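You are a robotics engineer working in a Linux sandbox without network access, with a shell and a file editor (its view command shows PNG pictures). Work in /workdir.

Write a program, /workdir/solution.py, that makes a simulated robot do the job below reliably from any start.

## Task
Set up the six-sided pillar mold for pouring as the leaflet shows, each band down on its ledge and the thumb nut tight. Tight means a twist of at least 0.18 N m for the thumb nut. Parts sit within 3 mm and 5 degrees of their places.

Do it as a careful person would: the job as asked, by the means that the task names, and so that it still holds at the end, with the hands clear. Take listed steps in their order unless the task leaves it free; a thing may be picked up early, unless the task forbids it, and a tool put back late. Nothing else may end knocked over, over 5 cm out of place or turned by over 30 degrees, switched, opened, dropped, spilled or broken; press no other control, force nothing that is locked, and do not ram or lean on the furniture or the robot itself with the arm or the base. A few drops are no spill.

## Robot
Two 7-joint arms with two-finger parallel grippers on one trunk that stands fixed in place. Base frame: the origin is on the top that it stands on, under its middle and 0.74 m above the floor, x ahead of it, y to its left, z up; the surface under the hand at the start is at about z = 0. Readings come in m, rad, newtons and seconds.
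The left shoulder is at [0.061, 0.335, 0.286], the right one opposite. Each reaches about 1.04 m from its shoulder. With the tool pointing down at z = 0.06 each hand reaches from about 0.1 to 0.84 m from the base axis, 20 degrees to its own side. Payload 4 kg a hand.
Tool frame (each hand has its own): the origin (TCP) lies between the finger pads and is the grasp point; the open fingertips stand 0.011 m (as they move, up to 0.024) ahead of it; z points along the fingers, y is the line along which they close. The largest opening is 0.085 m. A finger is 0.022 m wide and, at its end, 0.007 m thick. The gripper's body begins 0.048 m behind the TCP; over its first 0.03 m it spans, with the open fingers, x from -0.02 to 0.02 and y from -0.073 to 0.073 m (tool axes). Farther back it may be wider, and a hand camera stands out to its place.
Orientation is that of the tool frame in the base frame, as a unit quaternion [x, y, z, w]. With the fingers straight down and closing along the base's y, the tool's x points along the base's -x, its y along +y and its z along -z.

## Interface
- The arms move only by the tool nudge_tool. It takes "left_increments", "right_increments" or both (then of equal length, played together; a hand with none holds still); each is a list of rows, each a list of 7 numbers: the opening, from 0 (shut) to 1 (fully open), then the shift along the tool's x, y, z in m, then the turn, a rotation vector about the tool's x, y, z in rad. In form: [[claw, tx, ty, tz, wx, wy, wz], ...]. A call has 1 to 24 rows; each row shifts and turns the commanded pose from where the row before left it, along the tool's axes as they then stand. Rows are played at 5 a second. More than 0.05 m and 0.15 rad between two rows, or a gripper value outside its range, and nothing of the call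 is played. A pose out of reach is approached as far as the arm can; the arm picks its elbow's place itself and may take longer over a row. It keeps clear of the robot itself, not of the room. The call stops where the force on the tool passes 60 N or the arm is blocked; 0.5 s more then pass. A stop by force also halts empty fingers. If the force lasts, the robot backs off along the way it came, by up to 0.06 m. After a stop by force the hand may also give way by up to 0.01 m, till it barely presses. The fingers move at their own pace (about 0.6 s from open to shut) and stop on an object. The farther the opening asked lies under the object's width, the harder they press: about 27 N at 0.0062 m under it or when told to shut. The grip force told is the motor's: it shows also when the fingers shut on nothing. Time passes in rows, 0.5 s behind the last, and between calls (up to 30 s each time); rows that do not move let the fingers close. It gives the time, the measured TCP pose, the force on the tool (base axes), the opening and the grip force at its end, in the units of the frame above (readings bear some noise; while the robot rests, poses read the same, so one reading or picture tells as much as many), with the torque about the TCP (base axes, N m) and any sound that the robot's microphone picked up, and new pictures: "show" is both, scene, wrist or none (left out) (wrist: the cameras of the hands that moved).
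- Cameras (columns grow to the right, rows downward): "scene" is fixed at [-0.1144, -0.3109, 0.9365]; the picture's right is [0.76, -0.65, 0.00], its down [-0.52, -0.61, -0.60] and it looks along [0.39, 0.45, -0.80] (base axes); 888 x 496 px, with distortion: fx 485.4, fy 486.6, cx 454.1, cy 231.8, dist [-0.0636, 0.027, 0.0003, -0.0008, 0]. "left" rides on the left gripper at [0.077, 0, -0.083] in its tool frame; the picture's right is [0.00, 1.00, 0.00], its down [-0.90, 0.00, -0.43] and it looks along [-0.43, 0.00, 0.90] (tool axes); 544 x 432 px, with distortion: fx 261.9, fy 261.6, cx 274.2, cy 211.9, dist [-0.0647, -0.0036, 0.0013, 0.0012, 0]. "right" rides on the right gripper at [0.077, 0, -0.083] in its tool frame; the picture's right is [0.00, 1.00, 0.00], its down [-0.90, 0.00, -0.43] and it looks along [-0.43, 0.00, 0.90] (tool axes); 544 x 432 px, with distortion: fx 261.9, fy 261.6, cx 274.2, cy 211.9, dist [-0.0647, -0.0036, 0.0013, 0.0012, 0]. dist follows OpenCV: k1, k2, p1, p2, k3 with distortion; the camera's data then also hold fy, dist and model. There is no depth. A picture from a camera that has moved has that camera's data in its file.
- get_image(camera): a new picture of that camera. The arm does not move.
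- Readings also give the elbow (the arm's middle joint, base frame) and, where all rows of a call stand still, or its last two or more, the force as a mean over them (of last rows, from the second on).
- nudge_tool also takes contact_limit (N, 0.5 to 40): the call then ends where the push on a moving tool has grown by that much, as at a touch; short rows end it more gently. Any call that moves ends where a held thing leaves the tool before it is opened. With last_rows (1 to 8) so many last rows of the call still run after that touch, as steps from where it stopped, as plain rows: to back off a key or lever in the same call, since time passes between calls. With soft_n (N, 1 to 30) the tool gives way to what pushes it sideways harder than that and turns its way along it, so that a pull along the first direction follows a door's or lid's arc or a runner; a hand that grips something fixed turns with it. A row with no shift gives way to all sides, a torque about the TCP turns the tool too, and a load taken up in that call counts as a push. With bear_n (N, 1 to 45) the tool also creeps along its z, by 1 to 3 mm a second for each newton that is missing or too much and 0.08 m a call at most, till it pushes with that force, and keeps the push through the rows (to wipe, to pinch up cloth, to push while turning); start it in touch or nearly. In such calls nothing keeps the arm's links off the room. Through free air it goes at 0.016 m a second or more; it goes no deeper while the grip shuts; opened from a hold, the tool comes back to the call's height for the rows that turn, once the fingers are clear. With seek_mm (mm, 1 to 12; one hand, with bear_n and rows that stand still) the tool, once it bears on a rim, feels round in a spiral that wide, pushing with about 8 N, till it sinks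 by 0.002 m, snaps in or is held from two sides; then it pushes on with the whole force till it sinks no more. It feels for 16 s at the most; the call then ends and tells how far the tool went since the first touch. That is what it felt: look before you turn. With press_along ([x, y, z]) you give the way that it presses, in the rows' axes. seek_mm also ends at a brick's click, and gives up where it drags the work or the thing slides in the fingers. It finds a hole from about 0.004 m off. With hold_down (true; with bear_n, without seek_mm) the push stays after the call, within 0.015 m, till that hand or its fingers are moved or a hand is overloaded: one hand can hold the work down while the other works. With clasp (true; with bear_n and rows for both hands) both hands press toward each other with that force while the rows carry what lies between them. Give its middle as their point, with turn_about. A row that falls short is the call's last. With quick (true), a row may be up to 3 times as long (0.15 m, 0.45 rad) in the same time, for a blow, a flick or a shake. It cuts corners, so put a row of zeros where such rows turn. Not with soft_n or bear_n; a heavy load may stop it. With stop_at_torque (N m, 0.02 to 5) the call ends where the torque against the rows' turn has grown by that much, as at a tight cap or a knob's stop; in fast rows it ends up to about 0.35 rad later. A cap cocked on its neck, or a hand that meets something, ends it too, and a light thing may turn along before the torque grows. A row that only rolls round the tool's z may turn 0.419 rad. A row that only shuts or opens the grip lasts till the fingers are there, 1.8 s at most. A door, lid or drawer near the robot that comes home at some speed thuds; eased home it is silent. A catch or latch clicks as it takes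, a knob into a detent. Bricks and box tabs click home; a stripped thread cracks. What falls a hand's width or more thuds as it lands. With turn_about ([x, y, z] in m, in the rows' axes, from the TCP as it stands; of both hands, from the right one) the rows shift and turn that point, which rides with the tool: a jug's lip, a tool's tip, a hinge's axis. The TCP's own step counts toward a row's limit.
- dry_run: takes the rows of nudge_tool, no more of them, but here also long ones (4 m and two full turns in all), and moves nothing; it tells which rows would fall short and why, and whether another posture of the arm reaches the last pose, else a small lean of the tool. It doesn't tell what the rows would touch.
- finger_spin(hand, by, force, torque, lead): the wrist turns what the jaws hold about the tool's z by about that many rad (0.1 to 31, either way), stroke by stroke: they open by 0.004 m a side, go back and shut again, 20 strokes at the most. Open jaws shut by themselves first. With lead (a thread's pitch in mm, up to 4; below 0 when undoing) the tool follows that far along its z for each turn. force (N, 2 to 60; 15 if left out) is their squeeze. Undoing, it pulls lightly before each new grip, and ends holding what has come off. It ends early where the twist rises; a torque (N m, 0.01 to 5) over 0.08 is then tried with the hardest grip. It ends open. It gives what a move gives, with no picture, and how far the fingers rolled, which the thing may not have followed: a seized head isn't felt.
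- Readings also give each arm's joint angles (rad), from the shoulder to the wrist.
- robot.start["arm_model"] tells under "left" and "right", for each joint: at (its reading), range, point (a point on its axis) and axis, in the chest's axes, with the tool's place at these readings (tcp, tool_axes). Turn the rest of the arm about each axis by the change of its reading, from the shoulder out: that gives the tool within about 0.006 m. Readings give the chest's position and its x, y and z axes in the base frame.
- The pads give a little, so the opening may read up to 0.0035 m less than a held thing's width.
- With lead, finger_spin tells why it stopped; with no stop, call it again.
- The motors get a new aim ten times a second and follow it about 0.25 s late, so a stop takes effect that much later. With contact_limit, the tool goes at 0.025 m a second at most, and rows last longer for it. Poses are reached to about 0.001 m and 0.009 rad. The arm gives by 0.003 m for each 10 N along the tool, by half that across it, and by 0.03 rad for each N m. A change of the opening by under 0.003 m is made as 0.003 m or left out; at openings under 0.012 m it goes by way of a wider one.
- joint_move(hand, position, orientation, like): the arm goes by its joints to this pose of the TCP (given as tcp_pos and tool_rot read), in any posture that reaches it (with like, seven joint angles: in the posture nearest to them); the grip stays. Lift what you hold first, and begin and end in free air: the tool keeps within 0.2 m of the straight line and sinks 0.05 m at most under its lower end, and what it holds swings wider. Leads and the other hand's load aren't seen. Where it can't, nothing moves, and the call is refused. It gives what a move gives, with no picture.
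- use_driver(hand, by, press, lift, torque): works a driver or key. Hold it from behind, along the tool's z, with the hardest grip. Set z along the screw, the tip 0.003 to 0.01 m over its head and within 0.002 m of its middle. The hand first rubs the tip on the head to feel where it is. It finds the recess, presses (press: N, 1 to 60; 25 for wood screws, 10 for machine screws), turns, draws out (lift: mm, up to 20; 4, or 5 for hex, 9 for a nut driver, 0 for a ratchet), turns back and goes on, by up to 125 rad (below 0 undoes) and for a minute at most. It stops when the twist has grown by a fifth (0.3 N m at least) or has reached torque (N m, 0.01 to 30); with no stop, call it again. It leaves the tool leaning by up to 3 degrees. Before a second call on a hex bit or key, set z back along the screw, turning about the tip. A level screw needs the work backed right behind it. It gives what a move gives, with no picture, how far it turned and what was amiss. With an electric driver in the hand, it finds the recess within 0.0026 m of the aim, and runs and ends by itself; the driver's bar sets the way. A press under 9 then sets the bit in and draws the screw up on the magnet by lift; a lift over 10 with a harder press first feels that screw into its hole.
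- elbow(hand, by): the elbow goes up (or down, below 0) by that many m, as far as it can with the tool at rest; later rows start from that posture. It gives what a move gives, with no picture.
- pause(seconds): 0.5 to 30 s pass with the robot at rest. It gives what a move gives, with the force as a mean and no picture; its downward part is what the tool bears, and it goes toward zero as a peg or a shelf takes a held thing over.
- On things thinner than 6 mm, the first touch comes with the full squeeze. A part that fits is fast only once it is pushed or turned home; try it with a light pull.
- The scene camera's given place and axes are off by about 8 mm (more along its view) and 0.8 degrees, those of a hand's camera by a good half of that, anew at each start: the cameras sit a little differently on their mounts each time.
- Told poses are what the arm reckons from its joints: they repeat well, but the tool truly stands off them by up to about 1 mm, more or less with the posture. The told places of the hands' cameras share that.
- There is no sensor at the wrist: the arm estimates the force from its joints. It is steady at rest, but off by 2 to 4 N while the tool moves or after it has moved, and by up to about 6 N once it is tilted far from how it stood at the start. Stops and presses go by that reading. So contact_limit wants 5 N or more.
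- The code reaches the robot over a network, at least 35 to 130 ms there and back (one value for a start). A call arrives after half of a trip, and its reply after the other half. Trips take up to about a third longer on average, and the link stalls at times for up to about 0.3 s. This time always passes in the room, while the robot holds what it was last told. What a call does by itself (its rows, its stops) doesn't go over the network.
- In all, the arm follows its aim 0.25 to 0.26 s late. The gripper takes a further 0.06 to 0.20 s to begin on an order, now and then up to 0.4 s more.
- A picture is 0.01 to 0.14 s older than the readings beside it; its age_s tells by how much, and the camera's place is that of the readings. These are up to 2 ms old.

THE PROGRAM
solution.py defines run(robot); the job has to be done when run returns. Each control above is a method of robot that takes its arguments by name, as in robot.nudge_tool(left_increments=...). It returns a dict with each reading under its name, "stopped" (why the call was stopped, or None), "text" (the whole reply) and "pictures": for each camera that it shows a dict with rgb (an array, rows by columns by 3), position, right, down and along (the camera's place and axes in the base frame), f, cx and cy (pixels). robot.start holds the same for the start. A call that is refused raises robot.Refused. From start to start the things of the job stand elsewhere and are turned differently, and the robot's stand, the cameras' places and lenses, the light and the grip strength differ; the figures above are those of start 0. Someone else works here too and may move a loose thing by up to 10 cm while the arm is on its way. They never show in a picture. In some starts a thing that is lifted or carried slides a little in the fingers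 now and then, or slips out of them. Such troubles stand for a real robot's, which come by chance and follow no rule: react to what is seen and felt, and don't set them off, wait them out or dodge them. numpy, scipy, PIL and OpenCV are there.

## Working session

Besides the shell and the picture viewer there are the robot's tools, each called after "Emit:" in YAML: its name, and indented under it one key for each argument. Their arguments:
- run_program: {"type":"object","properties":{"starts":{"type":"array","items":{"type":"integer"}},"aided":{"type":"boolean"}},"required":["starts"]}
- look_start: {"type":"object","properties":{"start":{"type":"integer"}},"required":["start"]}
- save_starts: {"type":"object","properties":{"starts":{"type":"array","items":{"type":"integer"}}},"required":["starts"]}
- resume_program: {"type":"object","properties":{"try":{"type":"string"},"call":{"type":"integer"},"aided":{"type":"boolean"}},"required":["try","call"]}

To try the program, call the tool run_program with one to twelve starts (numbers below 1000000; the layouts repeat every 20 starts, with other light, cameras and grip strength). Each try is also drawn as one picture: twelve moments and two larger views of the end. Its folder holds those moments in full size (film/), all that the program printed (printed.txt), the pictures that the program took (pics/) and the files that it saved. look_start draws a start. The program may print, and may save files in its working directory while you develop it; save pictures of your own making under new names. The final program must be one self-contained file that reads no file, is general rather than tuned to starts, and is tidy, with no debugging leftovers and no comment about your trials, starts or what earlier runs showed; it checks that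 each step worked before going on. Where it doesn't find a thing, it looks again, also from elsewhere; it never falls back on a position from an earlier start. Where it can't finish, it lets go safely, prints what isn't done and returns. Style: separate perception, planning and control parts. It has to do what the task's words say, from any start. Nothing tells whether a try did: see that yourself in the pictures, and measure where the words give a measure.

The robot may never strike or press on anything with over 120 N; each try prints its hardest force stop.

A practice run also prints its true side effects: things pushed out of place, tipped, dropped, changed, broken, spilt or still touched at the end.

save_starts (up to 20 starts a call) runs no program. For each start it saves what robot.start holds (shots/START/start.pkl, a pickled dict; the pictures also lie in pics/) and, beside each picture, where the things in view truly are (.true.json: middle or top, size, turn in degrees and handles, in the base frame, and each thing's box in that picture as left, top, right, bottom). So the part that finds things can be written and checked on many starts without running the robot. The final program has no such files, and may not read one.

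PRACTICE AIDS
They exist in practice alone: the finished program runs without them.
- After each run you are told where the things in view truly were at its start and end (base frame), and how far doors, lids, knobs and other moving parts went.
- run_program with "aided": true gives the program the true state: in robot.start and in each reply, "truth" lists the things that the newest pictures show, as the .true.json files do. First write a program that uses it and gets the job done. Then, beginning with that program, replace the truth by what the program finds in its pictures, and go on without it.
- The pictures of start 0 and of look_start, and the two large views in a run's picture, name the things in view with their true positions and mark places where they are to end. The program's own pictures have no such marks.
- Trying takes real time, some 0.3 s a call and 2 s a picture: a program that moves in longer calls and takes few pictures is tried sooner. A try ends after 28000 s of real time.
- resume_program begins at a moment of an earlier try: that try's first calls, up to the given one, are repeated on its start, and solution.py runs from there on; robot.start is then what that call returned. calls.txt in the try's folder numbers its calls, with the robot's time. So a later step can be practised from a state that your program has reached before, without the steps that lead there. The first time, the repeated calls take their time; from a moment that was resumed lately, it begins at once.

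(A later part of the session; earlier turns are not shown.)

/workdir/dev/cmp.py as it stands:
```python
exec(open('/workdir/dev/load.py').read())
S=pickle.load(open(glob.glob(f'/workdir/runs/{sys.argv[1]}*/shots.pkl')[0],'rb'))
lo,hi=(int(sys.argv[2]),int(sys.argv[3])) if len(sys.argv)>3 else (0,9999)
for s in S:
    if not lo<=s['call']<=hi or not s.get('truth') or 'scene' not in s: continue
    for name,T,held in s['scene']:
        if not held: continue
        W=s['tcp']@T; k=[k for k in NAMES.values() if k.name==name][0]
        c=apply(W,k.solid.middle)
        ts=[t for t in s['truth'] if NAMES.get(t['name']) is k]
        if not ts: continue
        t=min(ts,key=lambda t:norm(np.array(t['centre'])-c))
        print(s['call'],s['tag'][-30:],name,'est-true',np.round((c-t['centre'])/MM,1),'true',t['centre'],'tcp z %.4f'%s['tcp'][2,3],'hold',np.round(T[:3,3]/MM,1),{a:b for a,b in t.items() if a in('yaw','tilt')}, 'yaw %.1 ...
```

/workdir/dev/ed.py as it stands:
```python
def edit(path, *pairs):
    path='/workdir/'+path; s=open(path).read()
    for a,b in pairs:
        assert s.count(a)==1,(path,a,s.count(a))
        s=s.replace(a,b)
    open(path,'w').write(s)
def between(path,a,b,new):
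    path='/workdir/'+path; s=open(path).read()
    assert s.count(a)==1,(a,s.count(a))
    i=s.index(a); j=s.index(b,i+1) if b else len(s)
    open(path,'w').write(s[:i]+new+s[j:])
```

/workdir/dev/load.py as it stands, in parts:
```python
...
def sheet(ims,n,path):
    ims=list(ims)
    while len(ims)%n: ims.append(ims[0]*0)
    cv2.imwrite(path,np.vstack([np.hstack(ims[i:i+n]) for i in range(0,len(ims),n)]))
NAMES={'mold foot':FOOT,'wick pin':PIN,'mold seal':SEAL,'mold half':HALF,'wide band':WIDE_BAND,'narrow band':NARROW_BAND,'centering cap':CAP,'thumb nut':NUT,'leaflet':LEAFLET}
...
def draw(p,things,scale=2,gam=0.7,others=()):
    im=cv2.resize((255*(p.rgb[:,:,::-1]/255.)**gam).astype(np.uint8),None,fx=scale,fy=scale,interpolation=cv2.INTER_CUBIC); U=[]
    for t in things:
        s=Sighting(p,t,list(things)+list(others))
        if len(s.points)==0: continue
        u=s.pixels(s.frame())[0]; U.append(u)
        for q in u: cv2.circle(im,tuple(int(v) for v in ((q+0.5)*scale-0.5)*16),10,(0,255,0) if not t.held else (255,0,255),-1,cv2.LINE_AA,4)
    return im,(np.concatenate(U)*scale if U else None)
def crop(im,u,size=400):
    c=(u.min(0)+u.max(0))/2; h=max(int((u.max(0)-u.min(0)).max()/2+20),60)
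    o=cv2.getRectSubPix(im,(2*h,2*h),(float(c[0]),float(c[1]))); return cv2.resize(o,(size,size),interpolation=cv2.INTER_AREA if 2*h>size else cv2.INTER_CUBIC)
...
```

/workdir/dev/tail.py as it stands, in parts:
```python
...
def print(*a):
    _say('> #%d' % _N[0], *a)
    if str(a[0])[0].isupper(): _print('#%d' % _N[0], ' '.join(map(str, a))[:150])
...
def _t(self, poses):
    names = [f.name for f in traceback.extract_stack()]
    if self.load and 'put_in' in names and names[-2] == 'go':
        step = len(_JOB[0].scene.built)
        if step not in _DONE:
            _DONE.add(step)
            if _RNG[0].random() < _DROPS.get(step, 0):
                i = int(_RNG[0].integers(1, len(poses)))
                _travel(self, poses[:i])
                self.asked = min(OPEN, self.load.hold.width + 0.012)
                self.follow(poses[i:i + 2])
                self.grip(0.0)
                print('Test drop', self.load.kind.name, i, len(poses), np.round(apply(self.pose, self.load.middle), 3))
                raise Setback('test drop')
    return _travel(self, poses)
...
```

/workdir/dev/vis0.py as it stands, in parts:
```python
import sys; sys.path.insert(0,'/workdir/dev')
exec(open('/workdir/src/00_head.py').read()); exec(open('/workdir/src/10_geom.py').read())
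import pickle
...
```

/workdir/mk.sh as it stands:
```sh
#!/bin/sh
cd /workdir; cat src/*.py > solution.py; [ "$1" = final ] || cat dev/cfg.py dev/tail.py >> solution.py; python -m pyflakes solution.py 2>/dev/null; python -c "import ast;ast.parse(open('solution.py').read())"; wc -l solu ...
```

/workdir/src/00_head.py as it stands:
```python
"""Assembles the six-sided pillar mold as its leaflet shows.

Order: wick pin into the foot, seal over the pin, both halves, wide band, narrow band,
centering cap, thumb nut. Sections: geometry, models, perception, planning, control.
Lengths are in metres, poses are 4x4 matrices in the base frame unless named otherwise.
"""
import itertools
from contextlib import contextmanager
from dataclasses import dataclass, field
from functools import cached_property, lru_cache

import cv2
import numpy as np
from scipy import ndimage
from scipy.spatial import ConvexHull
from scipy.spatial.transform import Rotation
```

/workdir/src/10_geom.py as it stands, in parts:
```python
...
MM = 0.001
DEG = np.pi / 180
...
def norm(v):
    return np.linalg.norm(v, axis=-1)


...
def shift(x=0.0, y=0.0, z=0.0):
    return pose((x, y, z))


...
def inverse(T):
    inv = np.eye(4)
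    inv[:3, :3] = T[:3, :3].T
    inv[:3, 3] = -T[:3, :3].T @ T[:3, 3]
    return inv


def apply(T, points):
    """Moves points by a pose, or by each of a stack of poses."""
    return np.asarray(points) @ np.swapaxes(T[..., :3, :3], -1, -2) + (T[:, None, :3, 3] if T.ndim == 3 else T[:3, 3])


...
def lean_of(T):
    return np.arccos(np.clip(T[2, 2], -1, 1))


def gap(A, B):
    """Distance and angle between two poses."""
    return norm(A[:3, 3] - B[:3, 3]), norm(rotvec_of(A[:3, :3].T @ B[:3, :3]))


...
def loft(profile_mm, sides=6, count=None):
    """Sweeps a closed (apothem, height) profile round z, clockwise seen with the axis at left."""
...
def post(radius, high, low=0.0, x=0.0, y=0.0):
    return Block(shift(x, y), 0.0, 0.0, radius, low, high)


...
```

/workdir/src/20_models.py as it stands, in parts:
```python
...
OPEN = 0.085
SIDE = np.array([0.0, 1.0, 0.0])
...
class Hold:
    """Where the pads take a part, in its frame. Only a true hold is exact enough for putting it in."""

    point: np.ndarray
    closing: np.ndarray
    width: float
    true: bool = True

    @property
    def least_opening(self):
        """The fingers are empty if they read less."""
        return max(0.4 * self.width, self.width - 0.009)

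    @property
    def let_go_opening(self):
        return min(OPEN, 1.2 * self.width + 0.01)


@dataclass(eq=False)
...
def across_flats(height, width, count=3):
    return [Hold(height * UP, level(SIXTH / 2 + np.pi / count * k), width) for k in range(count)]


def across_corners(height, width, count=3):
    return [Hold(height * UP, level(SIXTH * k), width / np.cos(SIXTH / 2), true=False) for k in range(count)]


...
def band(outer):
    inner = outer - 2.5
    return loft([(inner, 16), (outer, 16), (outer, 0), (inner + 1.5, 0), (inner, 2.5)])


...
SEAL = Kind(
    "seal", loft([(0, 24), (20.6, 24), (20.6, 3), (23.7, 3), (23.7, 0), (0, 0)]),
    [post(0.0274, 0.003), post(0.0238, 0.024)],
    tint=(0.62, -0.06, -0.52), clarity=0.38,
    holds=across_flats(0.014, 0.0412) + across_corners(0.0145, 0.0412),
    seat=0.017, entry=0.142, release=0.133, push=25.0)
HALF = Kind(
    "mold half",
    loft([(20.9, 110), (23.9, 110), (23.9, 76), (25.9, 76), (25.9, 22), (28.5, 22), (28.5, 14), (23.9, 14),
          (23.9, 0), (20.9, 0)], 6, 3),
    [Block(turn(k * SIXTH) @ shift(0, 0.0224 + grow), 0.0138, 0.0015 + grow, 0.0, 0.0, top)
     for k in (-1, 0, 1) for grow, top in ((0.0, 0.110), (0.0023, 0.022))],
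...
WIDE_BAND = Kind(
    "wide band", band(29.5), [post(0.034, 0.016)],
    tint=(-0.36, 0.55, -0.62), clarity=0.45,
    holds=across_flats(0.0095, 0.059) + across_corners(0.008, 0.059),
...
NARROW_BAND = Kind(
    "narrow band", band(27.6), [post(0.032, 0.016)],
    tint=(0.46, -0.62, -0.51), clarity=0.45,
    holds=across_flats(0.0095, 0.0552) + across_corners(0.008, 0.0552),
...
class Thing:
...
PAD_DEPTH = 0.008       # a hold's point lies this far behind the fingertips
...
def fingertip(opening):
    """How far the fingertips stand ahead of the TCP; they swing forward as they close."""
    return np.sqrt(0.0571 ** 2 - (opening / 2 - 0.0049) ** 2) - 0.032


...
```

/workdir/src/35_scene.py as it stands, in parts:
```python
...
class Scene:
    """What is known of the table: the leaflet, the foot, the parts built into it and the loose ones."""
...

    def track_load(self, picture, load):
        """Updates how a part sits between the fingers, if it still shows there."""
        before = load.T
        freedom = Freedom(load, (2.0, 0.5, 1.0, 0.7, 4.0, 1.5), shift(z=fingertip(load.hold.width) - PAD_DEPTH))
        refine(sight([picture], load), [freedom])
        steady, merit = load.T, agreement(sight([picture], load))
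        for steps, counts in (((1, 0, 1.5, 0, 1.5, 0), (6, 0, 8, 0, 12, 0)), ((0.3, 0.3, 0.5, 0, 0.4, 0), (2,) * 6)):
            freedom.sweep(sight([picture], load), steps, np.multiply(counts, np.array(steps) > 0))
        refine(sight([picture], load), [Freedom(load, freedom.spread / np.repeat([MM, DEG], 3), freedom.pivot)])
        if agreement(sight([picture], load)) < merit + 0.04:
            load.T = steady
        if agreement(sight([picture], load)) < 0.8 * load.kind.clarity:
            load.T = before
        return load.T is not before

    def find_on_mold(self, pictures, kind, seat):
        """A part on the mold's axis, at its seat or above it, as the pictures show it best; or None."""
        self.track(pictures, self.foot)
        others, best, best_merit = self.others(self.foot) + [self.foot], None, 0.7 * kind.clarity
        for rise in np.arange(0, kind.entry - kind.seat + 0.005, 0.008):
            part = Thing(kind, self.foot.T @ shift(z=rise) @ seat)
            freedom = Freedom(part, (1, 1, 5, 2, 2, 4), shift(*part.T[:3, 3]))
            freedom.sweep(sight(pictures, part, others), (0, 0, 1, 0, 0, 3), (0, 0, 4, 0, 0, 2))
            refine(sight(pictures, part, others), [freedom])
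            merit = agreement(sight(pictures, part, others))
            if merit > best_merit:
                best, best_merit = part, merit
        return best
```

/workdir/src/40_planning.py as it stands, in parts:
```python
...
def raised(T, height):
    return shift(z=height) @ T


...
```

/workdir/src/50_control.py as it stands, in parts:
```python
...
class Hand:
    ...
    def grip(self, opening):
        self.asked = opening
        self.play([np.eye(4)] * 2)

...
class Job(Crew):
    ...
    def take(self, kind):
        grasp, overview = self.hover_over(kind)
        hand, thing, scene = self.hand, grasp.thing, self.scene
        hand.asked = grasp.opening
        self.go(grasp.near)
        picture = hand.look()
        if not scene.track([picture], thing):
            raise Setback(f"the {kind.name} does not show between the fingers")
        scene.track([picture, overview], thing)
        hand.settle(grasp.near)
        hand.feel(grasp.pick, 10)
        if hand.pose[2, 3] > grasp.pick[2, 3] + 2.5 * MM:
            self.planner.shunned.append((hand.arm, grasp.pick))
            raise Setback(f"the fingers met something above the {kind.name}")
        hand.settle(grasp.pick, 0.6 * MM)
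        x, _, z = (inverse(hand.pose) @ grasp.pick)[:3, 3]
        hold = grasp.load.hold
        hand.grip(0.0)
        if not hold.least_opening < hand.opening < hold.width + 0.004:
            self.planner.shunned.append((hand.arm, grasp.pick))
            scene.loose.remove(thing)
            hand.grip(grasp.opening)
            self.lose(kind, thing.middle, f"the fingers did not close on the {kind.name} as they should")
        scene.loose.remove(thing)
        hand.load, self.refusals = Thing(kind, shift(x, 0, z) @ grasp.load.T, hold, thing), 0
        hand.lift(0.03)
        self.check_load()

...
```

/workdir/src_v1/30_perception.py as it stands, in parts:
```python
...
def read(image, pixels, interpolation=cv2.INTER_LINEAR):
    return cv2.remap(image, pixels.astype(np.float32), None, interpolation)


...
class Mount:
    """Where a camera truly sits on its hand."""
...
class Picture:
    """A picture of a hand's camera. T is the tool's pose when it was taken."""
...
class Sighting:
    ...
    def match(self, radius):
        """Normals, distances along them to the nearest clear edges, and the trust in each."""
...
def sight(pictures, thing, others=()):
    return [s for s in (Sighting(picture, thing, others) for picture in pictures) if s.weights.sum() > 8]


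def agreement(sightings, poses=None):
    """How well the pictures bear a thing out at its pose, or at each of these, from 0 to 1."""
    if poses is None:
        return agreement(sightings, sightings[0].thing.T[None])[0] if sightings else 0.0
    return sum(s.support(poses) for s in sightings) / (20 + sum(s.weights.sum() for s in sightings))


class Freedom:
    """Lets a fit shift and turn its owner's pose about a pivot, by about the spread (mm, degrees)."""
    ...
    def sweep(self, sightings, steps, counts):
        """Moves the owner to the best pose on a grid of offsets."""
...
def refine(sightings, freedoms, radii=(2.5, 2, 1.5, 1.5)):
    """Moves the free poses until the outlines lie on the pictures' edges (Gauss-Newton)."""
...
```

View /workdir/dev/o.png

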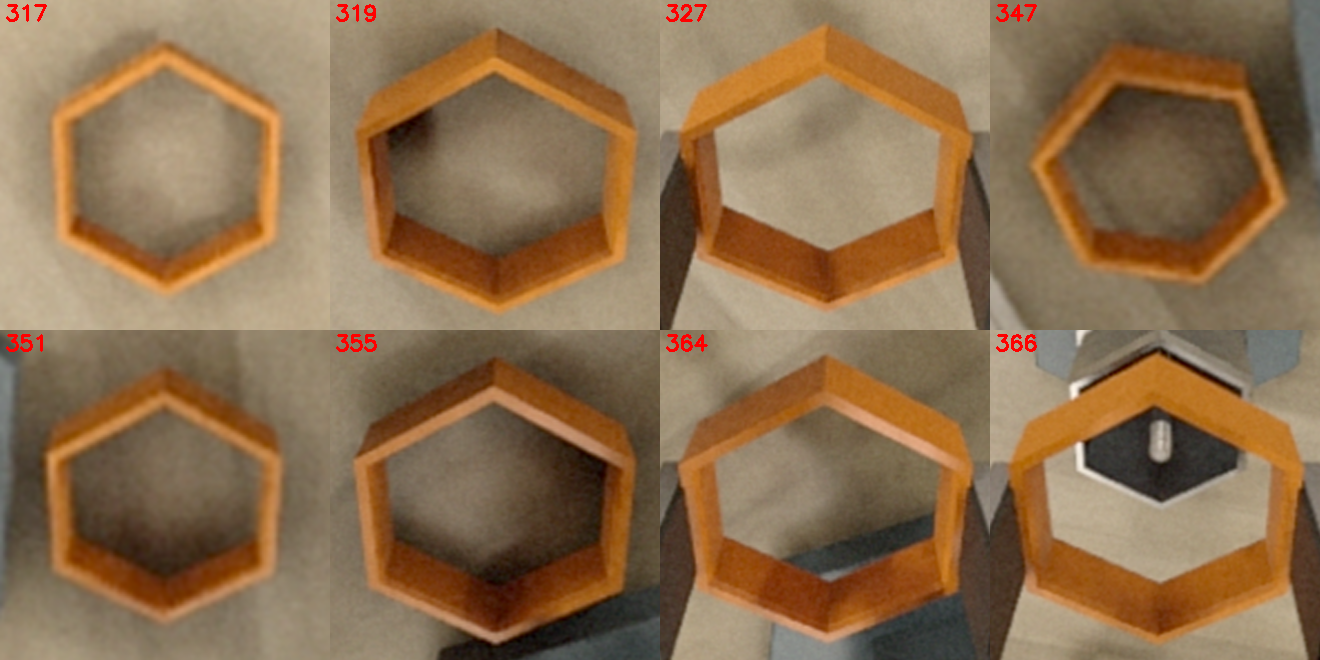

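```bash
cd /workdir; export OMP_NUM_THREADS=1; cat > dev/t11.py <<'EOF'
exec(open('/workdir/dev/load.py').read())
K={k.name:k for k in NAMES.values()}
name=sys.argv[1]; ims=[]
for r in sys.argv[2:]:
    S=pickle.load(open(glob.glob(f'/workdir/runs/{r}*/shots.pkl')[0],'rb'))
    s=[s for s in S if s['loaded'] and 'take' in s['tag'] and any(n==name and h for n,T,h in s['scene'])][-1]
    T=[T for n,T,h in s['scene'] if h][0]
    t=Thing(K[name],T,K[name].holds[0])
    p=Picture(s,s['tcp'],Mount(s['mount']),s['opening'],t)
    im=cv2.resize((255*(p.rgb[:,:,::-1]/255.)**0.7).astype(np.uint8),None,fx=4,fy=4,interpolation=cv2.INTER_CUBIC)
    o,u=draw(p,[t],4); ims+=[crop(im,u,440),crop(o,u,440)]
sheet(ims[::2]+ims[1::2],len(ims)//2,'/workdir/dev/o.png')
EOF
python dev/t11.py "wide band" 021_start121 021_start125 021_start128; cp dev/o.png dev/o1.png;  python dev/t11.py "seal" 021_start121 021_start125 021_start128
```

```text
(no output)
```

View /workdir/dev/o1.png

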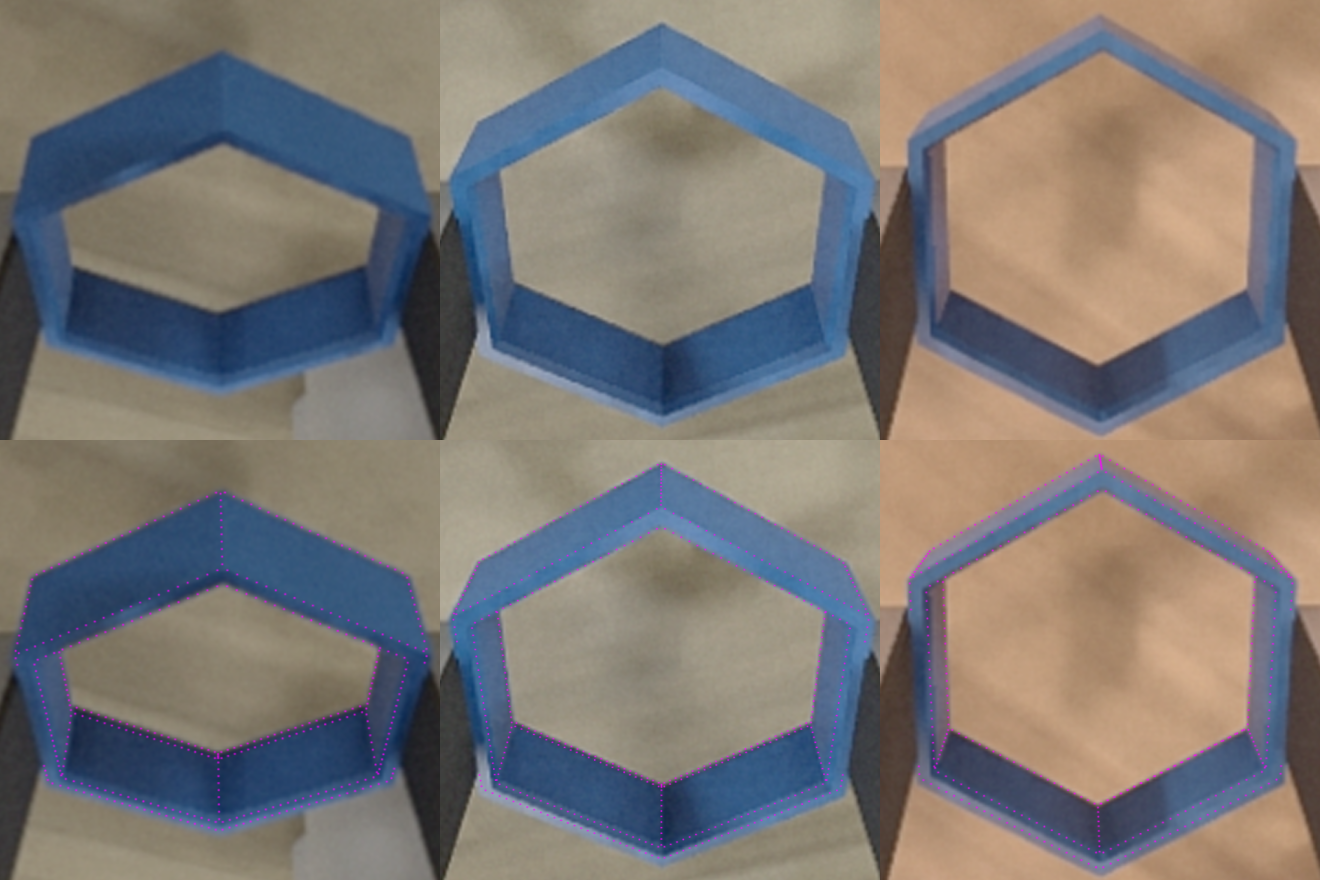

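View /workdir/dev/o.png

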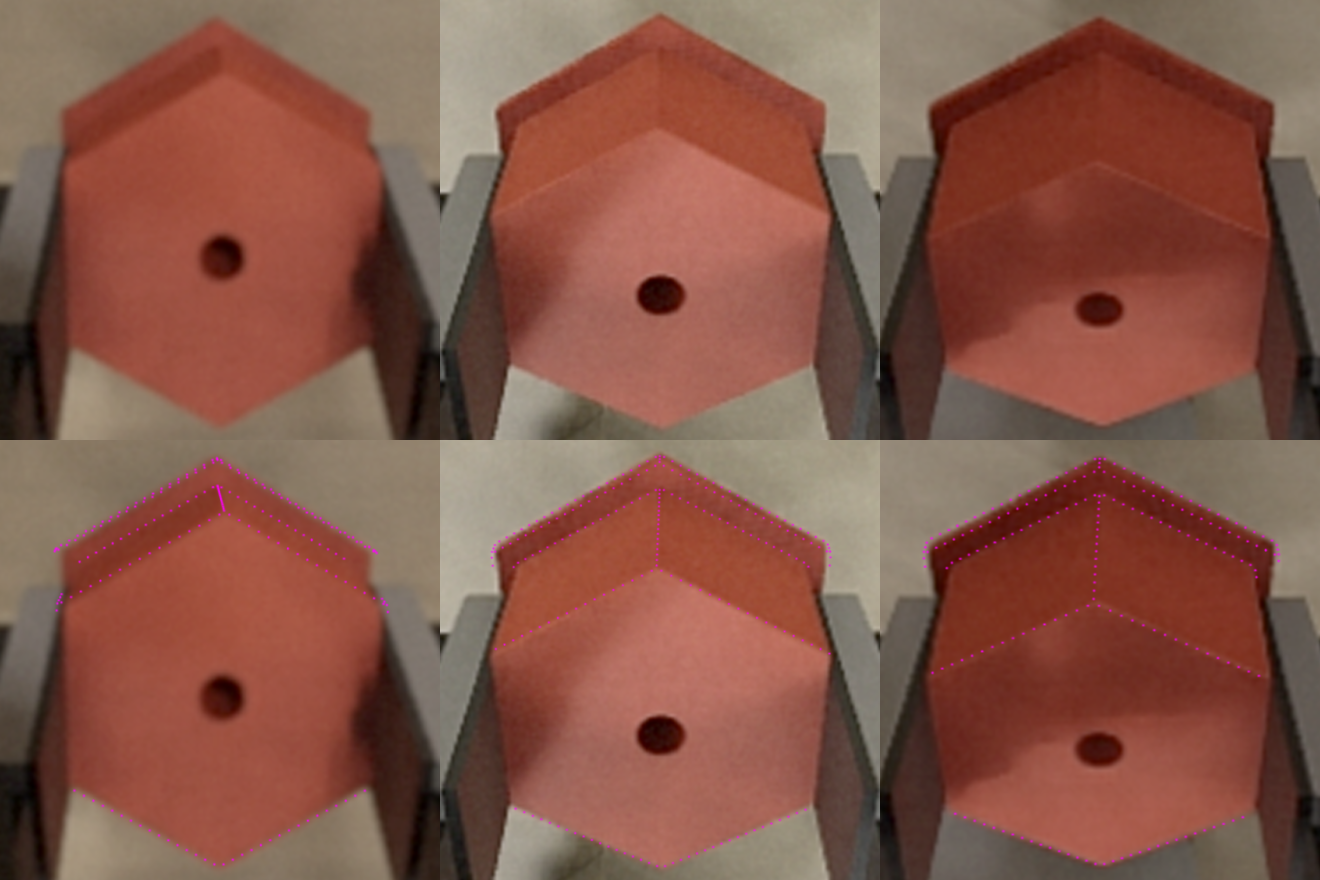

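```bash
cd /workdir; export OMP_NUM_THREADS=1; cat > dev/dims3.py <<'EOF'
exec(open('/workdir/dev/load.py').read())
K={k.name:k for k in NAMES.values()}
def gather(name):
    out=[]
    for f in sorted(glob.glob('/workdir/runs/019*/shots.pkl')+glob.glob('/workdir/runs/021*/shots.pkl')):
        S=[s for s in pickle.load(open(f,'rb')) if 'scene' in s]
        for i,s in enumerate(S):
            if s['loaded'] and 'take' in s['tag'] and any(n==name and h for n,T,h in s['scene']):
                T=[T for n,T,h in s['scene'] if h][0]
                # near picture: the one before, thing on the table
                b=S[i-1]; W=s['tcp']@T
                tt=[t for t in b['truth'] if NAMES.get(t['name']) is K[name]]
                cands=[T2 for n,T2,h in S[i-2]['scene'] if n==name and not h]
                if not cands: continue
                T2=min(cands,key=lambda X:norm(X[:2,3]-W[:2,3]))
                if norm(T2[:2,3]-W[:2,3])<0.01:
                    out.append((Picture(b,b['tcp'],Mount(b['mount']),b['opening']),T2,False))
                if name!='seal': out.append((Picture(s,s['tcp'],Mount(s['mount']),s['opening']),T,True))
    return out
def cost(kind,solid,data,keep=False):
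    kind.solid=solid; tot=[]
    for i,(p,T,h) in enumerate(data):
        t=Thing(kind,T,kind.holds[0] if h else None); p.load=t if h else None
        ss=sight([p],t)
        refine(ss,[Freedom(t,(2,2,0.4,0.4,0.4,3))],(2,1.5,1.5))
        n,miss,trust=ss[0].match(1.5)
        tot.append((trust*np.exp(-(miss/0.5)**2/2)).sum()/100)
    return np.mean(tot)
def search(name,make,x0,free,steps=(0.4,0.2,0.1)):
    data=gather(name); kind=K[name]; print(name,len(data),'old',round(cost(kind,kind.solid,data),4),flush=True)
    x=dict(x0); best=cost(kind,make(**x),data); print(round(best,4),x,flush=True)
    for st in steps:
        for rep in range(3):
            ch=False
            for k in free:
                for d in (st,-st):
                    y=dict(x); y[k]=round(x[k]+d,2); c=cost(kind,make(**y),data)
                    if c>best: best,x,ch=c,y,True; break
            if not ch: break
        print(round(best,4),x,flush=True)
def mkband(o,i,dr,dz,h): return loft([(i,h-dz),(i+dr,h),(o,h),(o,0),(i+dr,0),(i,dz)])
for w in sys.argv[1:]:
    if w=='wide': search('wide band',mkband,dict(o=29.5,i=26.6,dr=0.8,dz=1.5,h=16),'o i dr dz h'.split())
    if w=='narrow': search('narrow band',mkband,dict(o=27.6,i=24.6,dr=0.8,dz=1.5,h=16),'o i dr dz h'.split())
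    if w=='seal': search('seal',lambda a,b,h,f,r: loft([(0,h),(a,h),(a,f),(b,f),(b,0),(0,0)])+loft([(0,h-0.01),(0,h),(r,h),(r,h-0.01)][::1],24),dict(a=20.6,b=23.7,h=24,f=3,r=2.8),'a b h f r'.split())
    if w=='cap': search('centering cap',lambda o,i,h,s,t,r,R,z: loft([(i,h),(o,h),(o,0),(s,0),(s,t),(i,t)])+loft([(r,h),(R,h),(R,z),(r,z)],24),dict(o=28,i=18.8,h=15,s=24.5,t=11,r=2.8,R=8.5,z=1),'o i h t r R z'.split())
    if w=='half': search('mold half',lambda i,a,b,c,h,z1,z2,z3: loft([(i,h),(a,h),(a,z1),(b,z1),(b,z2),(c,z2),(c,z3),(a,z3),(a,0),(i,0)],6,3),dict(i=20.9,a=23.9,b=25.9,c=28.5,h=110,z1=76,z2=22,z3=14),'i a b c h z1 z2 z3'.split(),(0.8,0.4,0.2))
    if w=='nut': search('thumb nut',lambda R,c,h,z,r: loft([(0,h),(R-c,h),(R,h-c),(R,z),(r,z),(r,0),(0,0)],24),dict(R=14,c=1,h=20,z=8.5,r=8.2),'R c h z r'.split())
EOF
(timeout 560 python dev/dims3.py wide seal nut> dev/d1.txt 2>&1 &  timeout 560 python dev/dims3.py narrow cap half > dev/d2.txt 2>&1; wait); cat dev/d1.txt dev/d2.txt
```

```text
wide band 20 old 2.118
2.7618 {'o': 29.5, 'i': 26.6, 'dr': 0.8, 'dz': 1.5, 'h': 16}
3.504 {'o': 29.9, 'i': 26.6, 'dr': 0.8, 'dz': 1.5, 'h': 16.4}
3.7728 {'o': 30.1, 'i': 26.8, 'dr': 0.8, 'dz': 1.7, 'h': 16.4}
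3.8238 {'o': 30.0, 'i': 26.8, 'dr': 0.8, 'dz': 1.6, 'h': 16.3}
seal 11 old 1.1283
1.2584 {'a': 20.6, 'b': 23.7, 'h': 24, 'f': 3, 'r': 2.8}
1.4305 {'a': 20.6, 'b': 24.1, 'h': 24.0, 'f': 1.8, 'r': 2.8}
1.4904 {'a': 20.8, 'b': 24.1, 'h': 23.6, 'f': 1.2, 'r': 2.8}
1.5042 {'a': 20.7, 'b': 24.0, 'h': 23.6, 'f': 1.1, 'r': 2.8}
thumb nut 24 old 0.8199
0.8199 {'R': 14, 'c': 1, 'h': 20, 'z': 8.5, 'r': 8.2}
0.8483 {'R': 14, 'c': 1, 'h': 20, 'z': 8.9, 'r': 8.2}
0.8691 {'R': 14, 'c': 1, 'h': 20.4, 'z': 9.5, 'r': 7.8}
0.873 {'R': 14, 'c': 1, 'h': 20.5, 'z': 9.6, 'r': 7.7}
narrow band 20 old 1.9022
2.8692 {'o': 27.6, 'i': 24.6, 'dr': 0.8, 'dz': 1.5, 'h': 16}
3.166 {'o': 28.0, 'i': 25.0, 'dr': 0.8, 'dz': 1.5, 'h': 16.4}
3.3757 {'o': 28.2, 'i': 25.0, 'dr': 0.8, 'dz': 1.5, 'h': 16.2}
3.4255 {'o': 28.2, 'i': 24.9, 'dr': 0.9, 'dz': 1.6, 'h': 16.3}
centering cap 20 old 2.1274
2.1274 {'o': 28, 'i': 18.8, 'h': 15, 's': 24.5, 't': 11, 'r': 2.8, 'R': 8.5, 'z': 1}
2.2142 {'o': 28, 'i': 18.8, 'h': 15.4, 's': 24.5, 't': 11.8, 'r': 2.8, 'R': 8.5, 'z': 1.8}
2.2886 {'o': 28, 'i': 19.0, 'h': 15.4, 's': 24.5, 't': 11.2, 'r': 2.8, 'R': 8.5, 'z': 1.8}
2.3237 {'o': 28.1, 'i': 19.0, 'h': 15.4, 's': 24.5, 't': 10.9, 'r': 2.9, 'R': 8.6, 'z': 1.7}
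mold half 46 old 1.0876
1.0876 {'i': 20.9, 'a': 23.9, 'b': 25.9, 'c': 28.5, 'h': 110, 'z1': 76, 'z2': 22, 'z3': 14}
1.0876 {'i': 20.9, 'a': 23.9, 'b': 25.9, 'c': 28.5, 'h': 110, 'z1': 76, 'z2': 22, 'z3': 14}
1.1006 {'i': 20.9, 'a': 23.9, 'b': 25.9, 'c': 28.5, 'h': 110.8, 'z1': 76.4, 'z2': 22, 'z3': 14}
1.1111 {'i': 20.9, 'a': 23.9, 'b': 25.9, 'c': 28.7, 'h': 110.8, 'z1': 76.4, 'z2': 22, 'z3': 14}
```

```bash
cd /workdir; python - <<'EOF'
import json,glob
seen={}
for f in sorted(glob.glob('shots/*/pics/*scene.true.json'))[:6]:
    d=json.load(open(f))
    for t in (d if isinstance(d,list) else d['things']):
        seen.setdefault(t['name'],set()).add(tuple(t.get('size',())))
for k,v in seen.items(): print(k,v)
EOF
```

```text
mold foot {(0.143, 0.124, 0.03)}
wick pin {(0.055, 0.047, 0.128)}
mold seal {(0.055, 0.047, 0.024)}
mold half {(0.066, 0.028, 0.11)}
wide band {(0.068, 0.059, 0.016)}
narrow band {(0.064, 0.055, 0.016)}
centering cap {(0.065, 0.056, 0.015)}
thumb nut {(0.028, 0.028, 0.02)}
leaflet {(0.42, 0.193, 0.265)}
```

```bash
cd /workdir; export OMP_NUM_THREADS=1; cat > dev/dims4.py <<'EOF'
import sys; w=sys.argv[1]; sys.argv=sys.argv[:1]
exec(open('/workdir/dev/dims3.py').read())
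_g=gather
def gather(n): return [d for d in _g(n) if not d[2]]
o=29.5 if w=='wide' else 27.6
search(w+' band',mkband,dict(o=o,i=o-3,dr=0.8,dz=1.5,h=16),'i dr dz'.split())
search(w+' band',mkband,dict(o=o,i=o-3,dr=0.8,dz=1.5,h=16),'o i dr dz'.split())
EOF
(timeout 560 python dev/dims4.py wide > dev/d1.txt 2>&1 &  timeout 560 python dev/dims4.py narrow > dev/d2.txt 2>&1; wait); cat dev/d1.txt dev/d2.txt
```

```text
wide band 10 old 1.905
2.9052 {'o': 29.5, 'i': 26.5, 'dr': 0.8, 'dz': 1.5, 'h': 16}
2.9052 {'o': 29.5, 'i': 26.5, 'dr': 0.8, 'dz': 1.5, 'h': 16}
3.0526 {'o': 29.5, 'i': 26.5, 'dr': 1.0, 'dz': 1.5, 'h': 16}
3.0526 {'o': 29.5, 'i': 26.5, 'dr': 1.0, 'dz': 1.5, 'h': 16}
wide band 10 old 3.0167
2.9052 {'o': 29.5, 'i': 26.5, 'dr': 0.8, 'dz': 1.5, 'h': 16}
3.5207 {'o': 29.9, 'i': 26.5, 'dr': 0.8, 'dz': 1.5, 'h': 16}
3.7835 {'o': 29.9, 'i': 26.7, 'dr': 0.8, 'dz': 1.5, 'h': 16}
3.8295 {'o': 29.9, 'i': 26.7, 'dr': 0.7, 'dz': 1.5, 'h': 16}
narrow band 10 old 1.8371
2.9882 {'o': 27.6, 'i': 24.6, 'dr': 0.8, 'dz': 1.5, 'h': 16}
2.9882 {'o': 27.6, 'i': 24.6, 'dr': 0.8, 'dz': 1.5, 'h': 16}
2.9882 {'o': 27.6, 'i': 24.6, 'dr': 0.8, 'dz': 1.5, 'h': 16}
3.064 {'o': 27.6, 'i': 24.5, 'dr': 0.8, 'dz': 1.5, 'h': 16}
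narrow band 10 old 3.0403
2.9882 {'o': 27.6, 'i': 24.6, 'dr': 0.8, 'dz': 1.5, 'h': 16}
3.3719 {'o': 28.0, 'i': 24.6, 'dr': 0.8, 'dz': 1.5, 'h': 16}
3.3719 {'o': 28.0, 'i': 24.6, 'dr': 0.8, 'dz': 1.5, 'h': 16}
3.385 {'o': 27.9, 'i': 24.6, 'dr': 0.8, 'dz': 1.5, 'h': 16}
```

```bash
cd /workdir; python - <<'EOF'
exec(open('dev/ed.py').read())
edit('src/20_models.py',
("""    inner = outer - 2.5
    return loft([(inner, 16), (outer, 16), (outer, 0), (inner + 1.5, 0), (inner, 2.5)])
""","""    \"\"\"A band; it is the same either way up.\"\"\"
    inner = outer - 3.2
    return loft([(inner, 14.5), (inner + 0.8, 16), (outer, 16), (outer, 0), (inner + 0.8, 0), (inner, 1.5)])
"""),
("""band(29.5), [post(0.034, 0.016)],
    tint=(-0.36, 0.55, -0.62), clarity=0.45,""","""band(29.85), [post(0.034, 0.016)],
    tint=(-0.36, 0.55, -0.62), clarity=0.42, downs=(SIDE,),"""),
("""band(27.6), [post(0.032, 0.016)],
    tint=(0.46, -0.62, -0.51), clarity=0.45,""","""band(27.9), [post(0.032, 0.016)],
    tint=(0.46, -0.62, -0.51), clarity=0.42, downs=(SIDE,),"""),
("""    "seal", loft([(0, 24), (20.6, 24), (20.6, 3), (23.7, 3), (23.7, 0), (0, 0)]),
""","""    "seal",
    loft([(0, 24), (20.7, 24), (20.7, 3), (23.8, 3), (23.8, 0), (0, 0)]) + loft([(0, 24), (2.8, 24), (2.8, 0), (0, 0)], 24),
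"""),
("""    holds=across_flats(0.014, 0.0412) + across_corners(0.0145, 0.0412),
""","""    holds=[replace(hold, squeeze=0.0052) for hold in across_flats(0.014, 0.0412) + across_corners(0.0145, 0.0412)],
"""),
("""    true: bool = True

    @property
    def least_opening(self):
        \"\"\"The fingers are empty if they read less.\"\"\"
        return max(0.4 * self.width, self.width - 0.009)
""","""    true: bool = True
    squeeze: float = OPEN   # how far under the width the fingers are sent

    @property
    def grip_opening(self):
        return max(0.0, self.width - self.squeeze)

    @property
    def least_opening(self):
        \"\"\"The fingers are empty if they read less.\"\"\"
        return max(0.4 * self.width, self.width - 0.009, self.grip_opening + 0.0007)
"""))
edit('src/00_head.py',("import dataclass, field","import dataclass, field, replace"))
edit('src/50_control.py',("""        hand.grip(0.0)
        if not hold.least""","""        hand.grip(hold.grip_opening)
        if not hold.least"""))
between('src/35_scene.py','    def track_load(','    def find_on_mold','''    def track_load(self, picture, load):
        """Updates how a part sits between the fingers, if it still shows there."""
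        before, pivot = load.T, shift(z=fingertip(load.hold.width) - PAD_DEPTH)
        refine(sight([picture], load), [Freedom(load, (2, 0.5, 1, 0.7, 4, 1.5), pivot)])
        for _ in range(3):
            steady, merit = load.T, agreement(sight([picture], load))
            freedom = Freedom(load, np.ones(6), pivot)
            freedom.sweep(sight([picture], load), (1, 0, 1.5, 0, 1.5, 0), (6, 0, 8, 0, 12, 0))
            freedom.sweep(sight([picture], load), (0.3, 0.3, 0.5, 0, 0.4, 0), (2, 2, 2, 0, 2, 0))
            refine(sight([picture], load), [Freedom(load, (4, 0.5, 6, 0.7, 6, 3), pivot)], (2.5,) * 3 + (1.5,) * 4)
            if agreement(sight([picture], load)) < merit + 0.04:
                load.T = steady
                break
        if agreement(sight([picture], load)) < 0.8 * load.kind.clarity:
            load.T = before
        return load.T is not before

''')
edit('dev/tail.py',("                self.grip(0.0)\n","                self.grip(self.load.hold.grip_opening)\n"))
EOF
cat > dev/t12.py <<'EOF'
# replay of track_load on saved runs, against the truth
exec(open('/workdir/dev/load.py').read())
K={k.name:k for k in NAMES.values()}
res={}
for f in sorted(sum([glob.glob(f'/workdir/runs/{r}*/shots.pkl') for r in sys.argv[1:]],[])):
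    S=[s for s in pickle.load(open(f,'rb')) if 'scene' in s]; load=None
    for i,s in enumerate(S):
        held=[(n,T) for n,T,h in s['scene'] if h]
        if not s['loaded'] or not held: continue
        n,T=held[0]; k=K[n]
        if 'take' in s['tag']:
            c=[X for m,X,h in S[i-2]['scene'] if m==n and not h]
            if not c: load=None; continue
            W=min(c,key=lambda X:norm(X[:2,3]-(s['tcp']@T)[:2,3]))
            T0=inverse(s['tcp'])@raised(W,0.0295); T0[1,3]=T[1,3]
            if gap(T0,T)[0]>0.04 : load=None; continue
            load=Thing(k,T0,k.holds[0])
        if load is None: continue
        p=Picture(s,s['tcp'],Mount(s['mount']),s['opening'],load)
        t0=time.time(); ok=Scene().track_load(p,load)
        ts=[t for t in s['truth'] if NAMES.get(t['name']) is k]
        if not ts: continue
        c=apply(s['tcp'],load.middle); t=min(ts,key=lambda t:norm(np.array(t['centre'])-c))
        e=(c-t['centre'])@s['tcp'][:3,:3]/MM; tl=min(t['tilt'],180-t['tilt'])
        res.setdefault(n,[]).append([*e,lean_of(s['tcp']@load.T)/DEG-tl,agreement(sight([p],load)),time.time()-t0])
        if norm(e)>3 or not ok: print(f[14:26],s['call'],n,ok,np.round(res[n][-1],2))
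for n,r in res.items(): print(n,len(r),'mean',np.mean(r,0).round(2),'sd',np.std(r,0).round(2),'min agr',np.min(r,0)[4].round(2))
EOF
export OMP_NUM_THREADS=1; python dev/t12.py 019 021 024
```

```text
019_start122 208 mold half True [ 1.29  0.02 -3.54  0.23  0.58  0.21]
021_start121 229 mold half True [ 0.93 -0.41 -3.5   0.24  0.55  0.19]
021_start125 332 thumb nut True [ 0.94 -0.01 -3.44 13.68  0.75  0.22]
021_start125 337 thumb nut True [  1.42   0.05  -3.07 -13.44   0.7    0.11]
021_start126 164 mold half True [ 1.22  0.48 -2.75  0.16  0.58  0.32]
021_start126 166 mold half True [ 0.79  0.09 -3.01  0.24  0.59  0.16]
021_start126 327 thumb nut True [-0.45 -0.15 -4.13 26.27  0.69  0.22]
021_start126 330 thumb nut True [-0.5   0.42 -3.34 28.03  0.68  0.11]
021_start128 170 mold half True [ 1.84 -0.02 -3.44  0.43  0.57  0.17]
024_start129 70 wick pin True [-3.47  0.82 -3.19  3.52  0.58  0.43]
024_start129 72 wick pin True [-2.06  1.02 -3.28 -3.39  0.64  0.14]
024_start129 76 wick pin True [-1.47  0.8  -3.83 -2.94  0.68  0.15]
024_start129 85 wick pin True [-2.06  1.15 -3.47 -0.99  0.68  0.14]
024_start129 94 wick pin True [-2.39  0.63 -3.55 -2.21  0.65  0.14]
024_start129 123 seal True [-2.84  0.34  1.77  0.48  0.51  0.31]
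024_start129 125 seal True [-2.19  1.13  2.28  0.73  0.55  0.15]
024_start129 131 seal True [-2.01  0.6   2.31  1.11  0.56  0.15]
024_start129 139 seal True [-2.24  0.14  2.11  0.85  0.55  0.15]
024_start129 147 seal True [-2.31  0.74  2.31  0.67  0.56  0.14]
024_start129 155 seal True [-2.28  0.18  1.99 -0.03  0.55  0.14]
wick pin 38 mean [ 0.04  0.4  -0.59  0.17  0.68  0.18] sd [1.1  0.45 1.34 1.13 0.05 0.04] min agr 0.57
seal 40 mean [-1.43  0.34  1.06  0.24  0.65  0.2 ] sd [0.64 0.43 0.67 0.61 0.06 0.07] min agr 0.51
mold half 72 mean [ 0.47  0.36 -0.82  0.34  0.56  0.19] sd [0.55 0.39 1.14 0.42 0.05 0.04] min agr 0.45
wide band 33 mean [-0.24  0.55 -0.84  0.06  0.78  0.54] sd [0.47 0.46 0.37 0.32 0.03 0.19] min agr 0.73
narrow band 34 mean [-0.31  0.41 -0.76  0.1   0.75  0.49] sd [0.41 0.38 0.34 0.31 0.04 0.15] min agr 0.68
centering cap 33 mean [ 0.24  0.45 -1.4   0.16  0.54  0.44] sd [0.5  0.33 0.41 0.39 0.05 0.14] min agr 0.43
thumb nut 37 mean [-0.93  0.37 -0.36  1.73  0.69  0.14] sd [0.79 0.4  1.19 6.94 0.05 0.04] min agr 0.59
```

```bash
cd /workdir; export OMP_NUM_THREADS=1; python dev/t11.py "thumb nut" 021_start125 021_start126 021_start128; python dev/cmp.py 021_start125 320 345 | cut -c1-200; python dev/cmp.py 021_start126 320 345 | cut -c1-200; grep "nut" runs/021_start125/log.txt | cut -c1-150
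```

```text
323 build_in next_move take look thumb nut est-true [-0.8  0.4 28.1] true [0.784, -0.09, 0.01] tcp z 0.0575 hold [-3.7  0.  29.5] {'yaw': 16.0, 'tilt': 0} yaw 3.1
332 next_move take check_load look thumb nut est-true [-0.2 -0.   2.9] true [0.784, -0.09, 0.04] tcp z 0.0591 hold [-4.8  0.4 25.6] {'yaw': 16.0, 'tilt': 0} yaw -8.4
337 liver set_down check_load look thumb nut est-true [-0.  -0.3  2.3] true [0.35, 0.0, 0.038] tcp z 0.0550 hold [-4.9  0.4 25.6] {'yaw': 84.0, 'tilt': 14} yaw 60.1
325 next_move take check_load look thumb nut est-true [ 0.5 -1.  -0.2] true [0.687, -0.172, 0.04] tcp z 0.0593 hold [-0.5  0.3 29.5] {'yaw': 132.0, 'tilt': 0} yaw -3.4
327 put_in aim check_load look thumb nut est-true [-1.4 -0.   0.7] true [0.549, -0.173, 0.166] tcp z 0.1860 hold [-0.3  0.3 29.3] {'yaw': 22.0, 'tilt': 1} yaw -113.4
330 put_in aim check_load look thumb nut est-true [-1.3 -0.6 -0.2] true [0.549, -0.172, 0.159] tcp z 0.1782 hold [-0.4  0.3 29.4] {'yaw': 22.0, 'tilt': 0} yaw -113.4
   #321 track thumb nut True [784.  -89.1] 2.9 agr 0.75
   #323 track thumb nut True [783.7 -90.2] -3.2 agr 0.78
   #323 track thumb nut True [783.6 -89.6] -7.9 agr 0.85
   #332 load thumb nut True agr 0.76 open 0.0277 drift [0. 0. 0.] [0. 0. 0.]
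   #337 load thumb nut True agr 0.69 open 0.0277 drift [-0.2 -0.1  0. ] [ 0.1 -0.8  0.1]
   #347 track thumb nut True [350.4   1.3] 60.4 agr 0.73
   #349 track thumb nut True [349.6   1.5] 53.1 agr 0.78
   #349 track thumb nut True [349.6   1.5] 53.0 agr 0.81
   #361 load thumb nut True agr 0.62 open 0.0281 drift [0. 0. 0.] [0. 0. 0.]
   #363 load thumb nut True agr 0.60 open 0.0281 drift [ 0.3 -0.1 -0.2] [ 0.3  0.4 -0.1]
   #366 load thumb nut True agr 0.62 open 0.0281 drift [ 0.4 -0.1 -0.2] [ 0.3  0.5 -0.1]
> #398 Twist on the nut: 0.29 N m. 0.008333333333333333 [0.072 0.152 0.152 0.362 0.362]
> #405 thumb nut: [-0.3 -0.2  0.8] mm, [ 0.2 -0.3  0.6] degrees
```

View /workdir/dev/o.png

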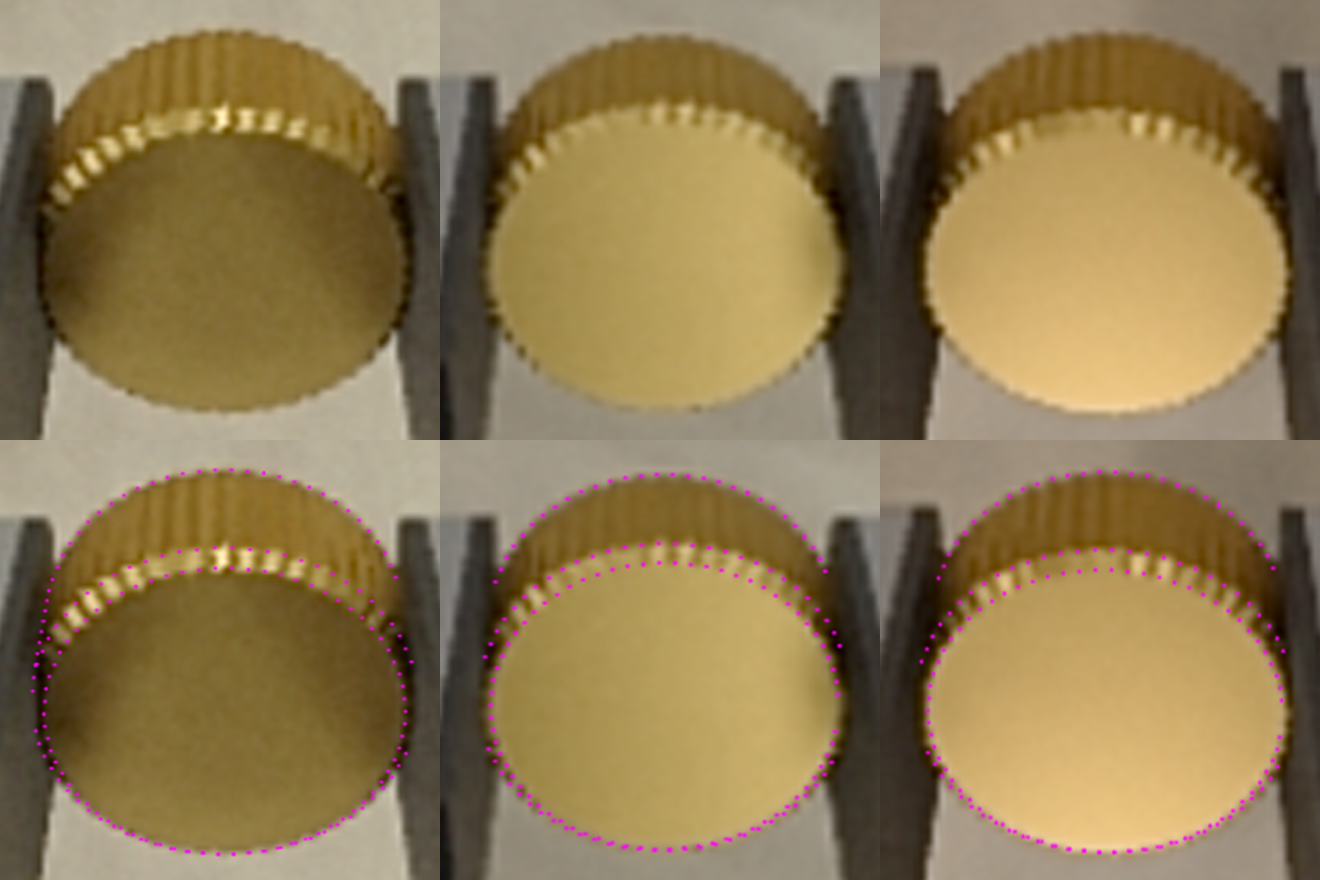

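```bash
cd /workdir; python - <<'EOF'
exec(open('dev/ed.py').read())
edit('src/35_scene.py',
("""            if agreement(sight([picture], load)) < merit + 0.04:
""","""            if agreement(sight([picture], load)) < merit + 0.045 + 0.005 * gap(steady, load.T)[1] / DEG:
"""))
EOF
export OMP_NUM_THREADS=1; python dev/t12.py 019 021 024 | grep -v 024_
```

```text
019_start122 208 mold half True [ 1.29  0.02 -3.54  0.23  0.58  0.18]
021_start121 229 mold half True [ 0.93 -0.41 -3.5   0.24  0.55  0.18]
021_start126 164 mold half True [ 1.22  0.48 -2.75  0.16  0.58  0.29]
021_start126 166 mold half True [ 0.79  0.09 -3.01  0.24  0.59  0.15]
021_start128 170 mold half True [ 1.84 -0.02 -3.44  0.43  0.57  0.15]
wick pin 38 mean [ 0.18  0.39 -0.75  0.42  0.68  0.17] sd [1.08 0.44 2.29 1.52 0.05 0.03] min agr 0.52
seal 40 mean [-1.29  0.33  0.93  0.25  0.64  0.18] sd [0.74 0.43 0.78 0.6  0.06 0.07] min agr 0.51
mold half 72 mean [ 0.48  0.36 -0.85  0.34  0.56  0.17] sd [0.54 0.39 1.11 0.42 0.05 0.04] min agr 0.45
wide band 33 mean [-0.24  0.55 -0.84  0.06  0.78  0.5 ] sd [0.47 0.46 0.37 0.32 0.03 0.17] min agr 0.73
narrow band 34 mean [-0.31  0.41 -0.76  0.1   0.75  0.45] sd [0.41 0.38 0.34 0.31 0.04 0.15] min agr 0.68
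centering cap 33 mean [ 0.24  0.45 -1.4   0.16  0.54  0.41] sd [0.5  0.33 0.41 0.39 0.05 0.14] min agr 0.43
thumb nut 37 mean [-1.16  0.37  0.11  0.99  0.68  0.12] sd [0.64 0.4  0.49 2.72 0.05 0.03] min agr 0.57
```

```bash
cd /workdir; export OMP_NUM_THREADS=1; cat > dev/t13.py <<'EOF'
exec(open('/workdir/dev/load.py').read())
ims=[]
for r,c in (('019_start122',208),('021_start128',170)):
    S=pickle.load(open(glob.glob(f'/workdir/runs/{r}*/shots.pkl')[0],'rb'))
    s=[s for s in S if s['call']==c][0]
    T=[T for n,T,h in s['scene'] if h][0]
    t=Thing(HALF,T,HALF.holds[0]); print(T[:3,3])
    p=Picture(s,s['tcp'],Mount(s['mount']),s['opening'],t)
    im=cv2.resize((255*(p.rgb[:,:,::-1]/255.)**0.7).astype(np.uint8),None,fx=4,fy=4,interpolation=cv2.INTER_CUBIC)
    o,u=draw(p,[t],4); ims+=[crop(im,u,640),crop(o,u,640)]
sheet(ims,2,'/workdir/dev/o.png')
EOF
python dev/t13.py
```

```text
[0.    0.023 0.114]
[-0.002  0.022  0.123]
```

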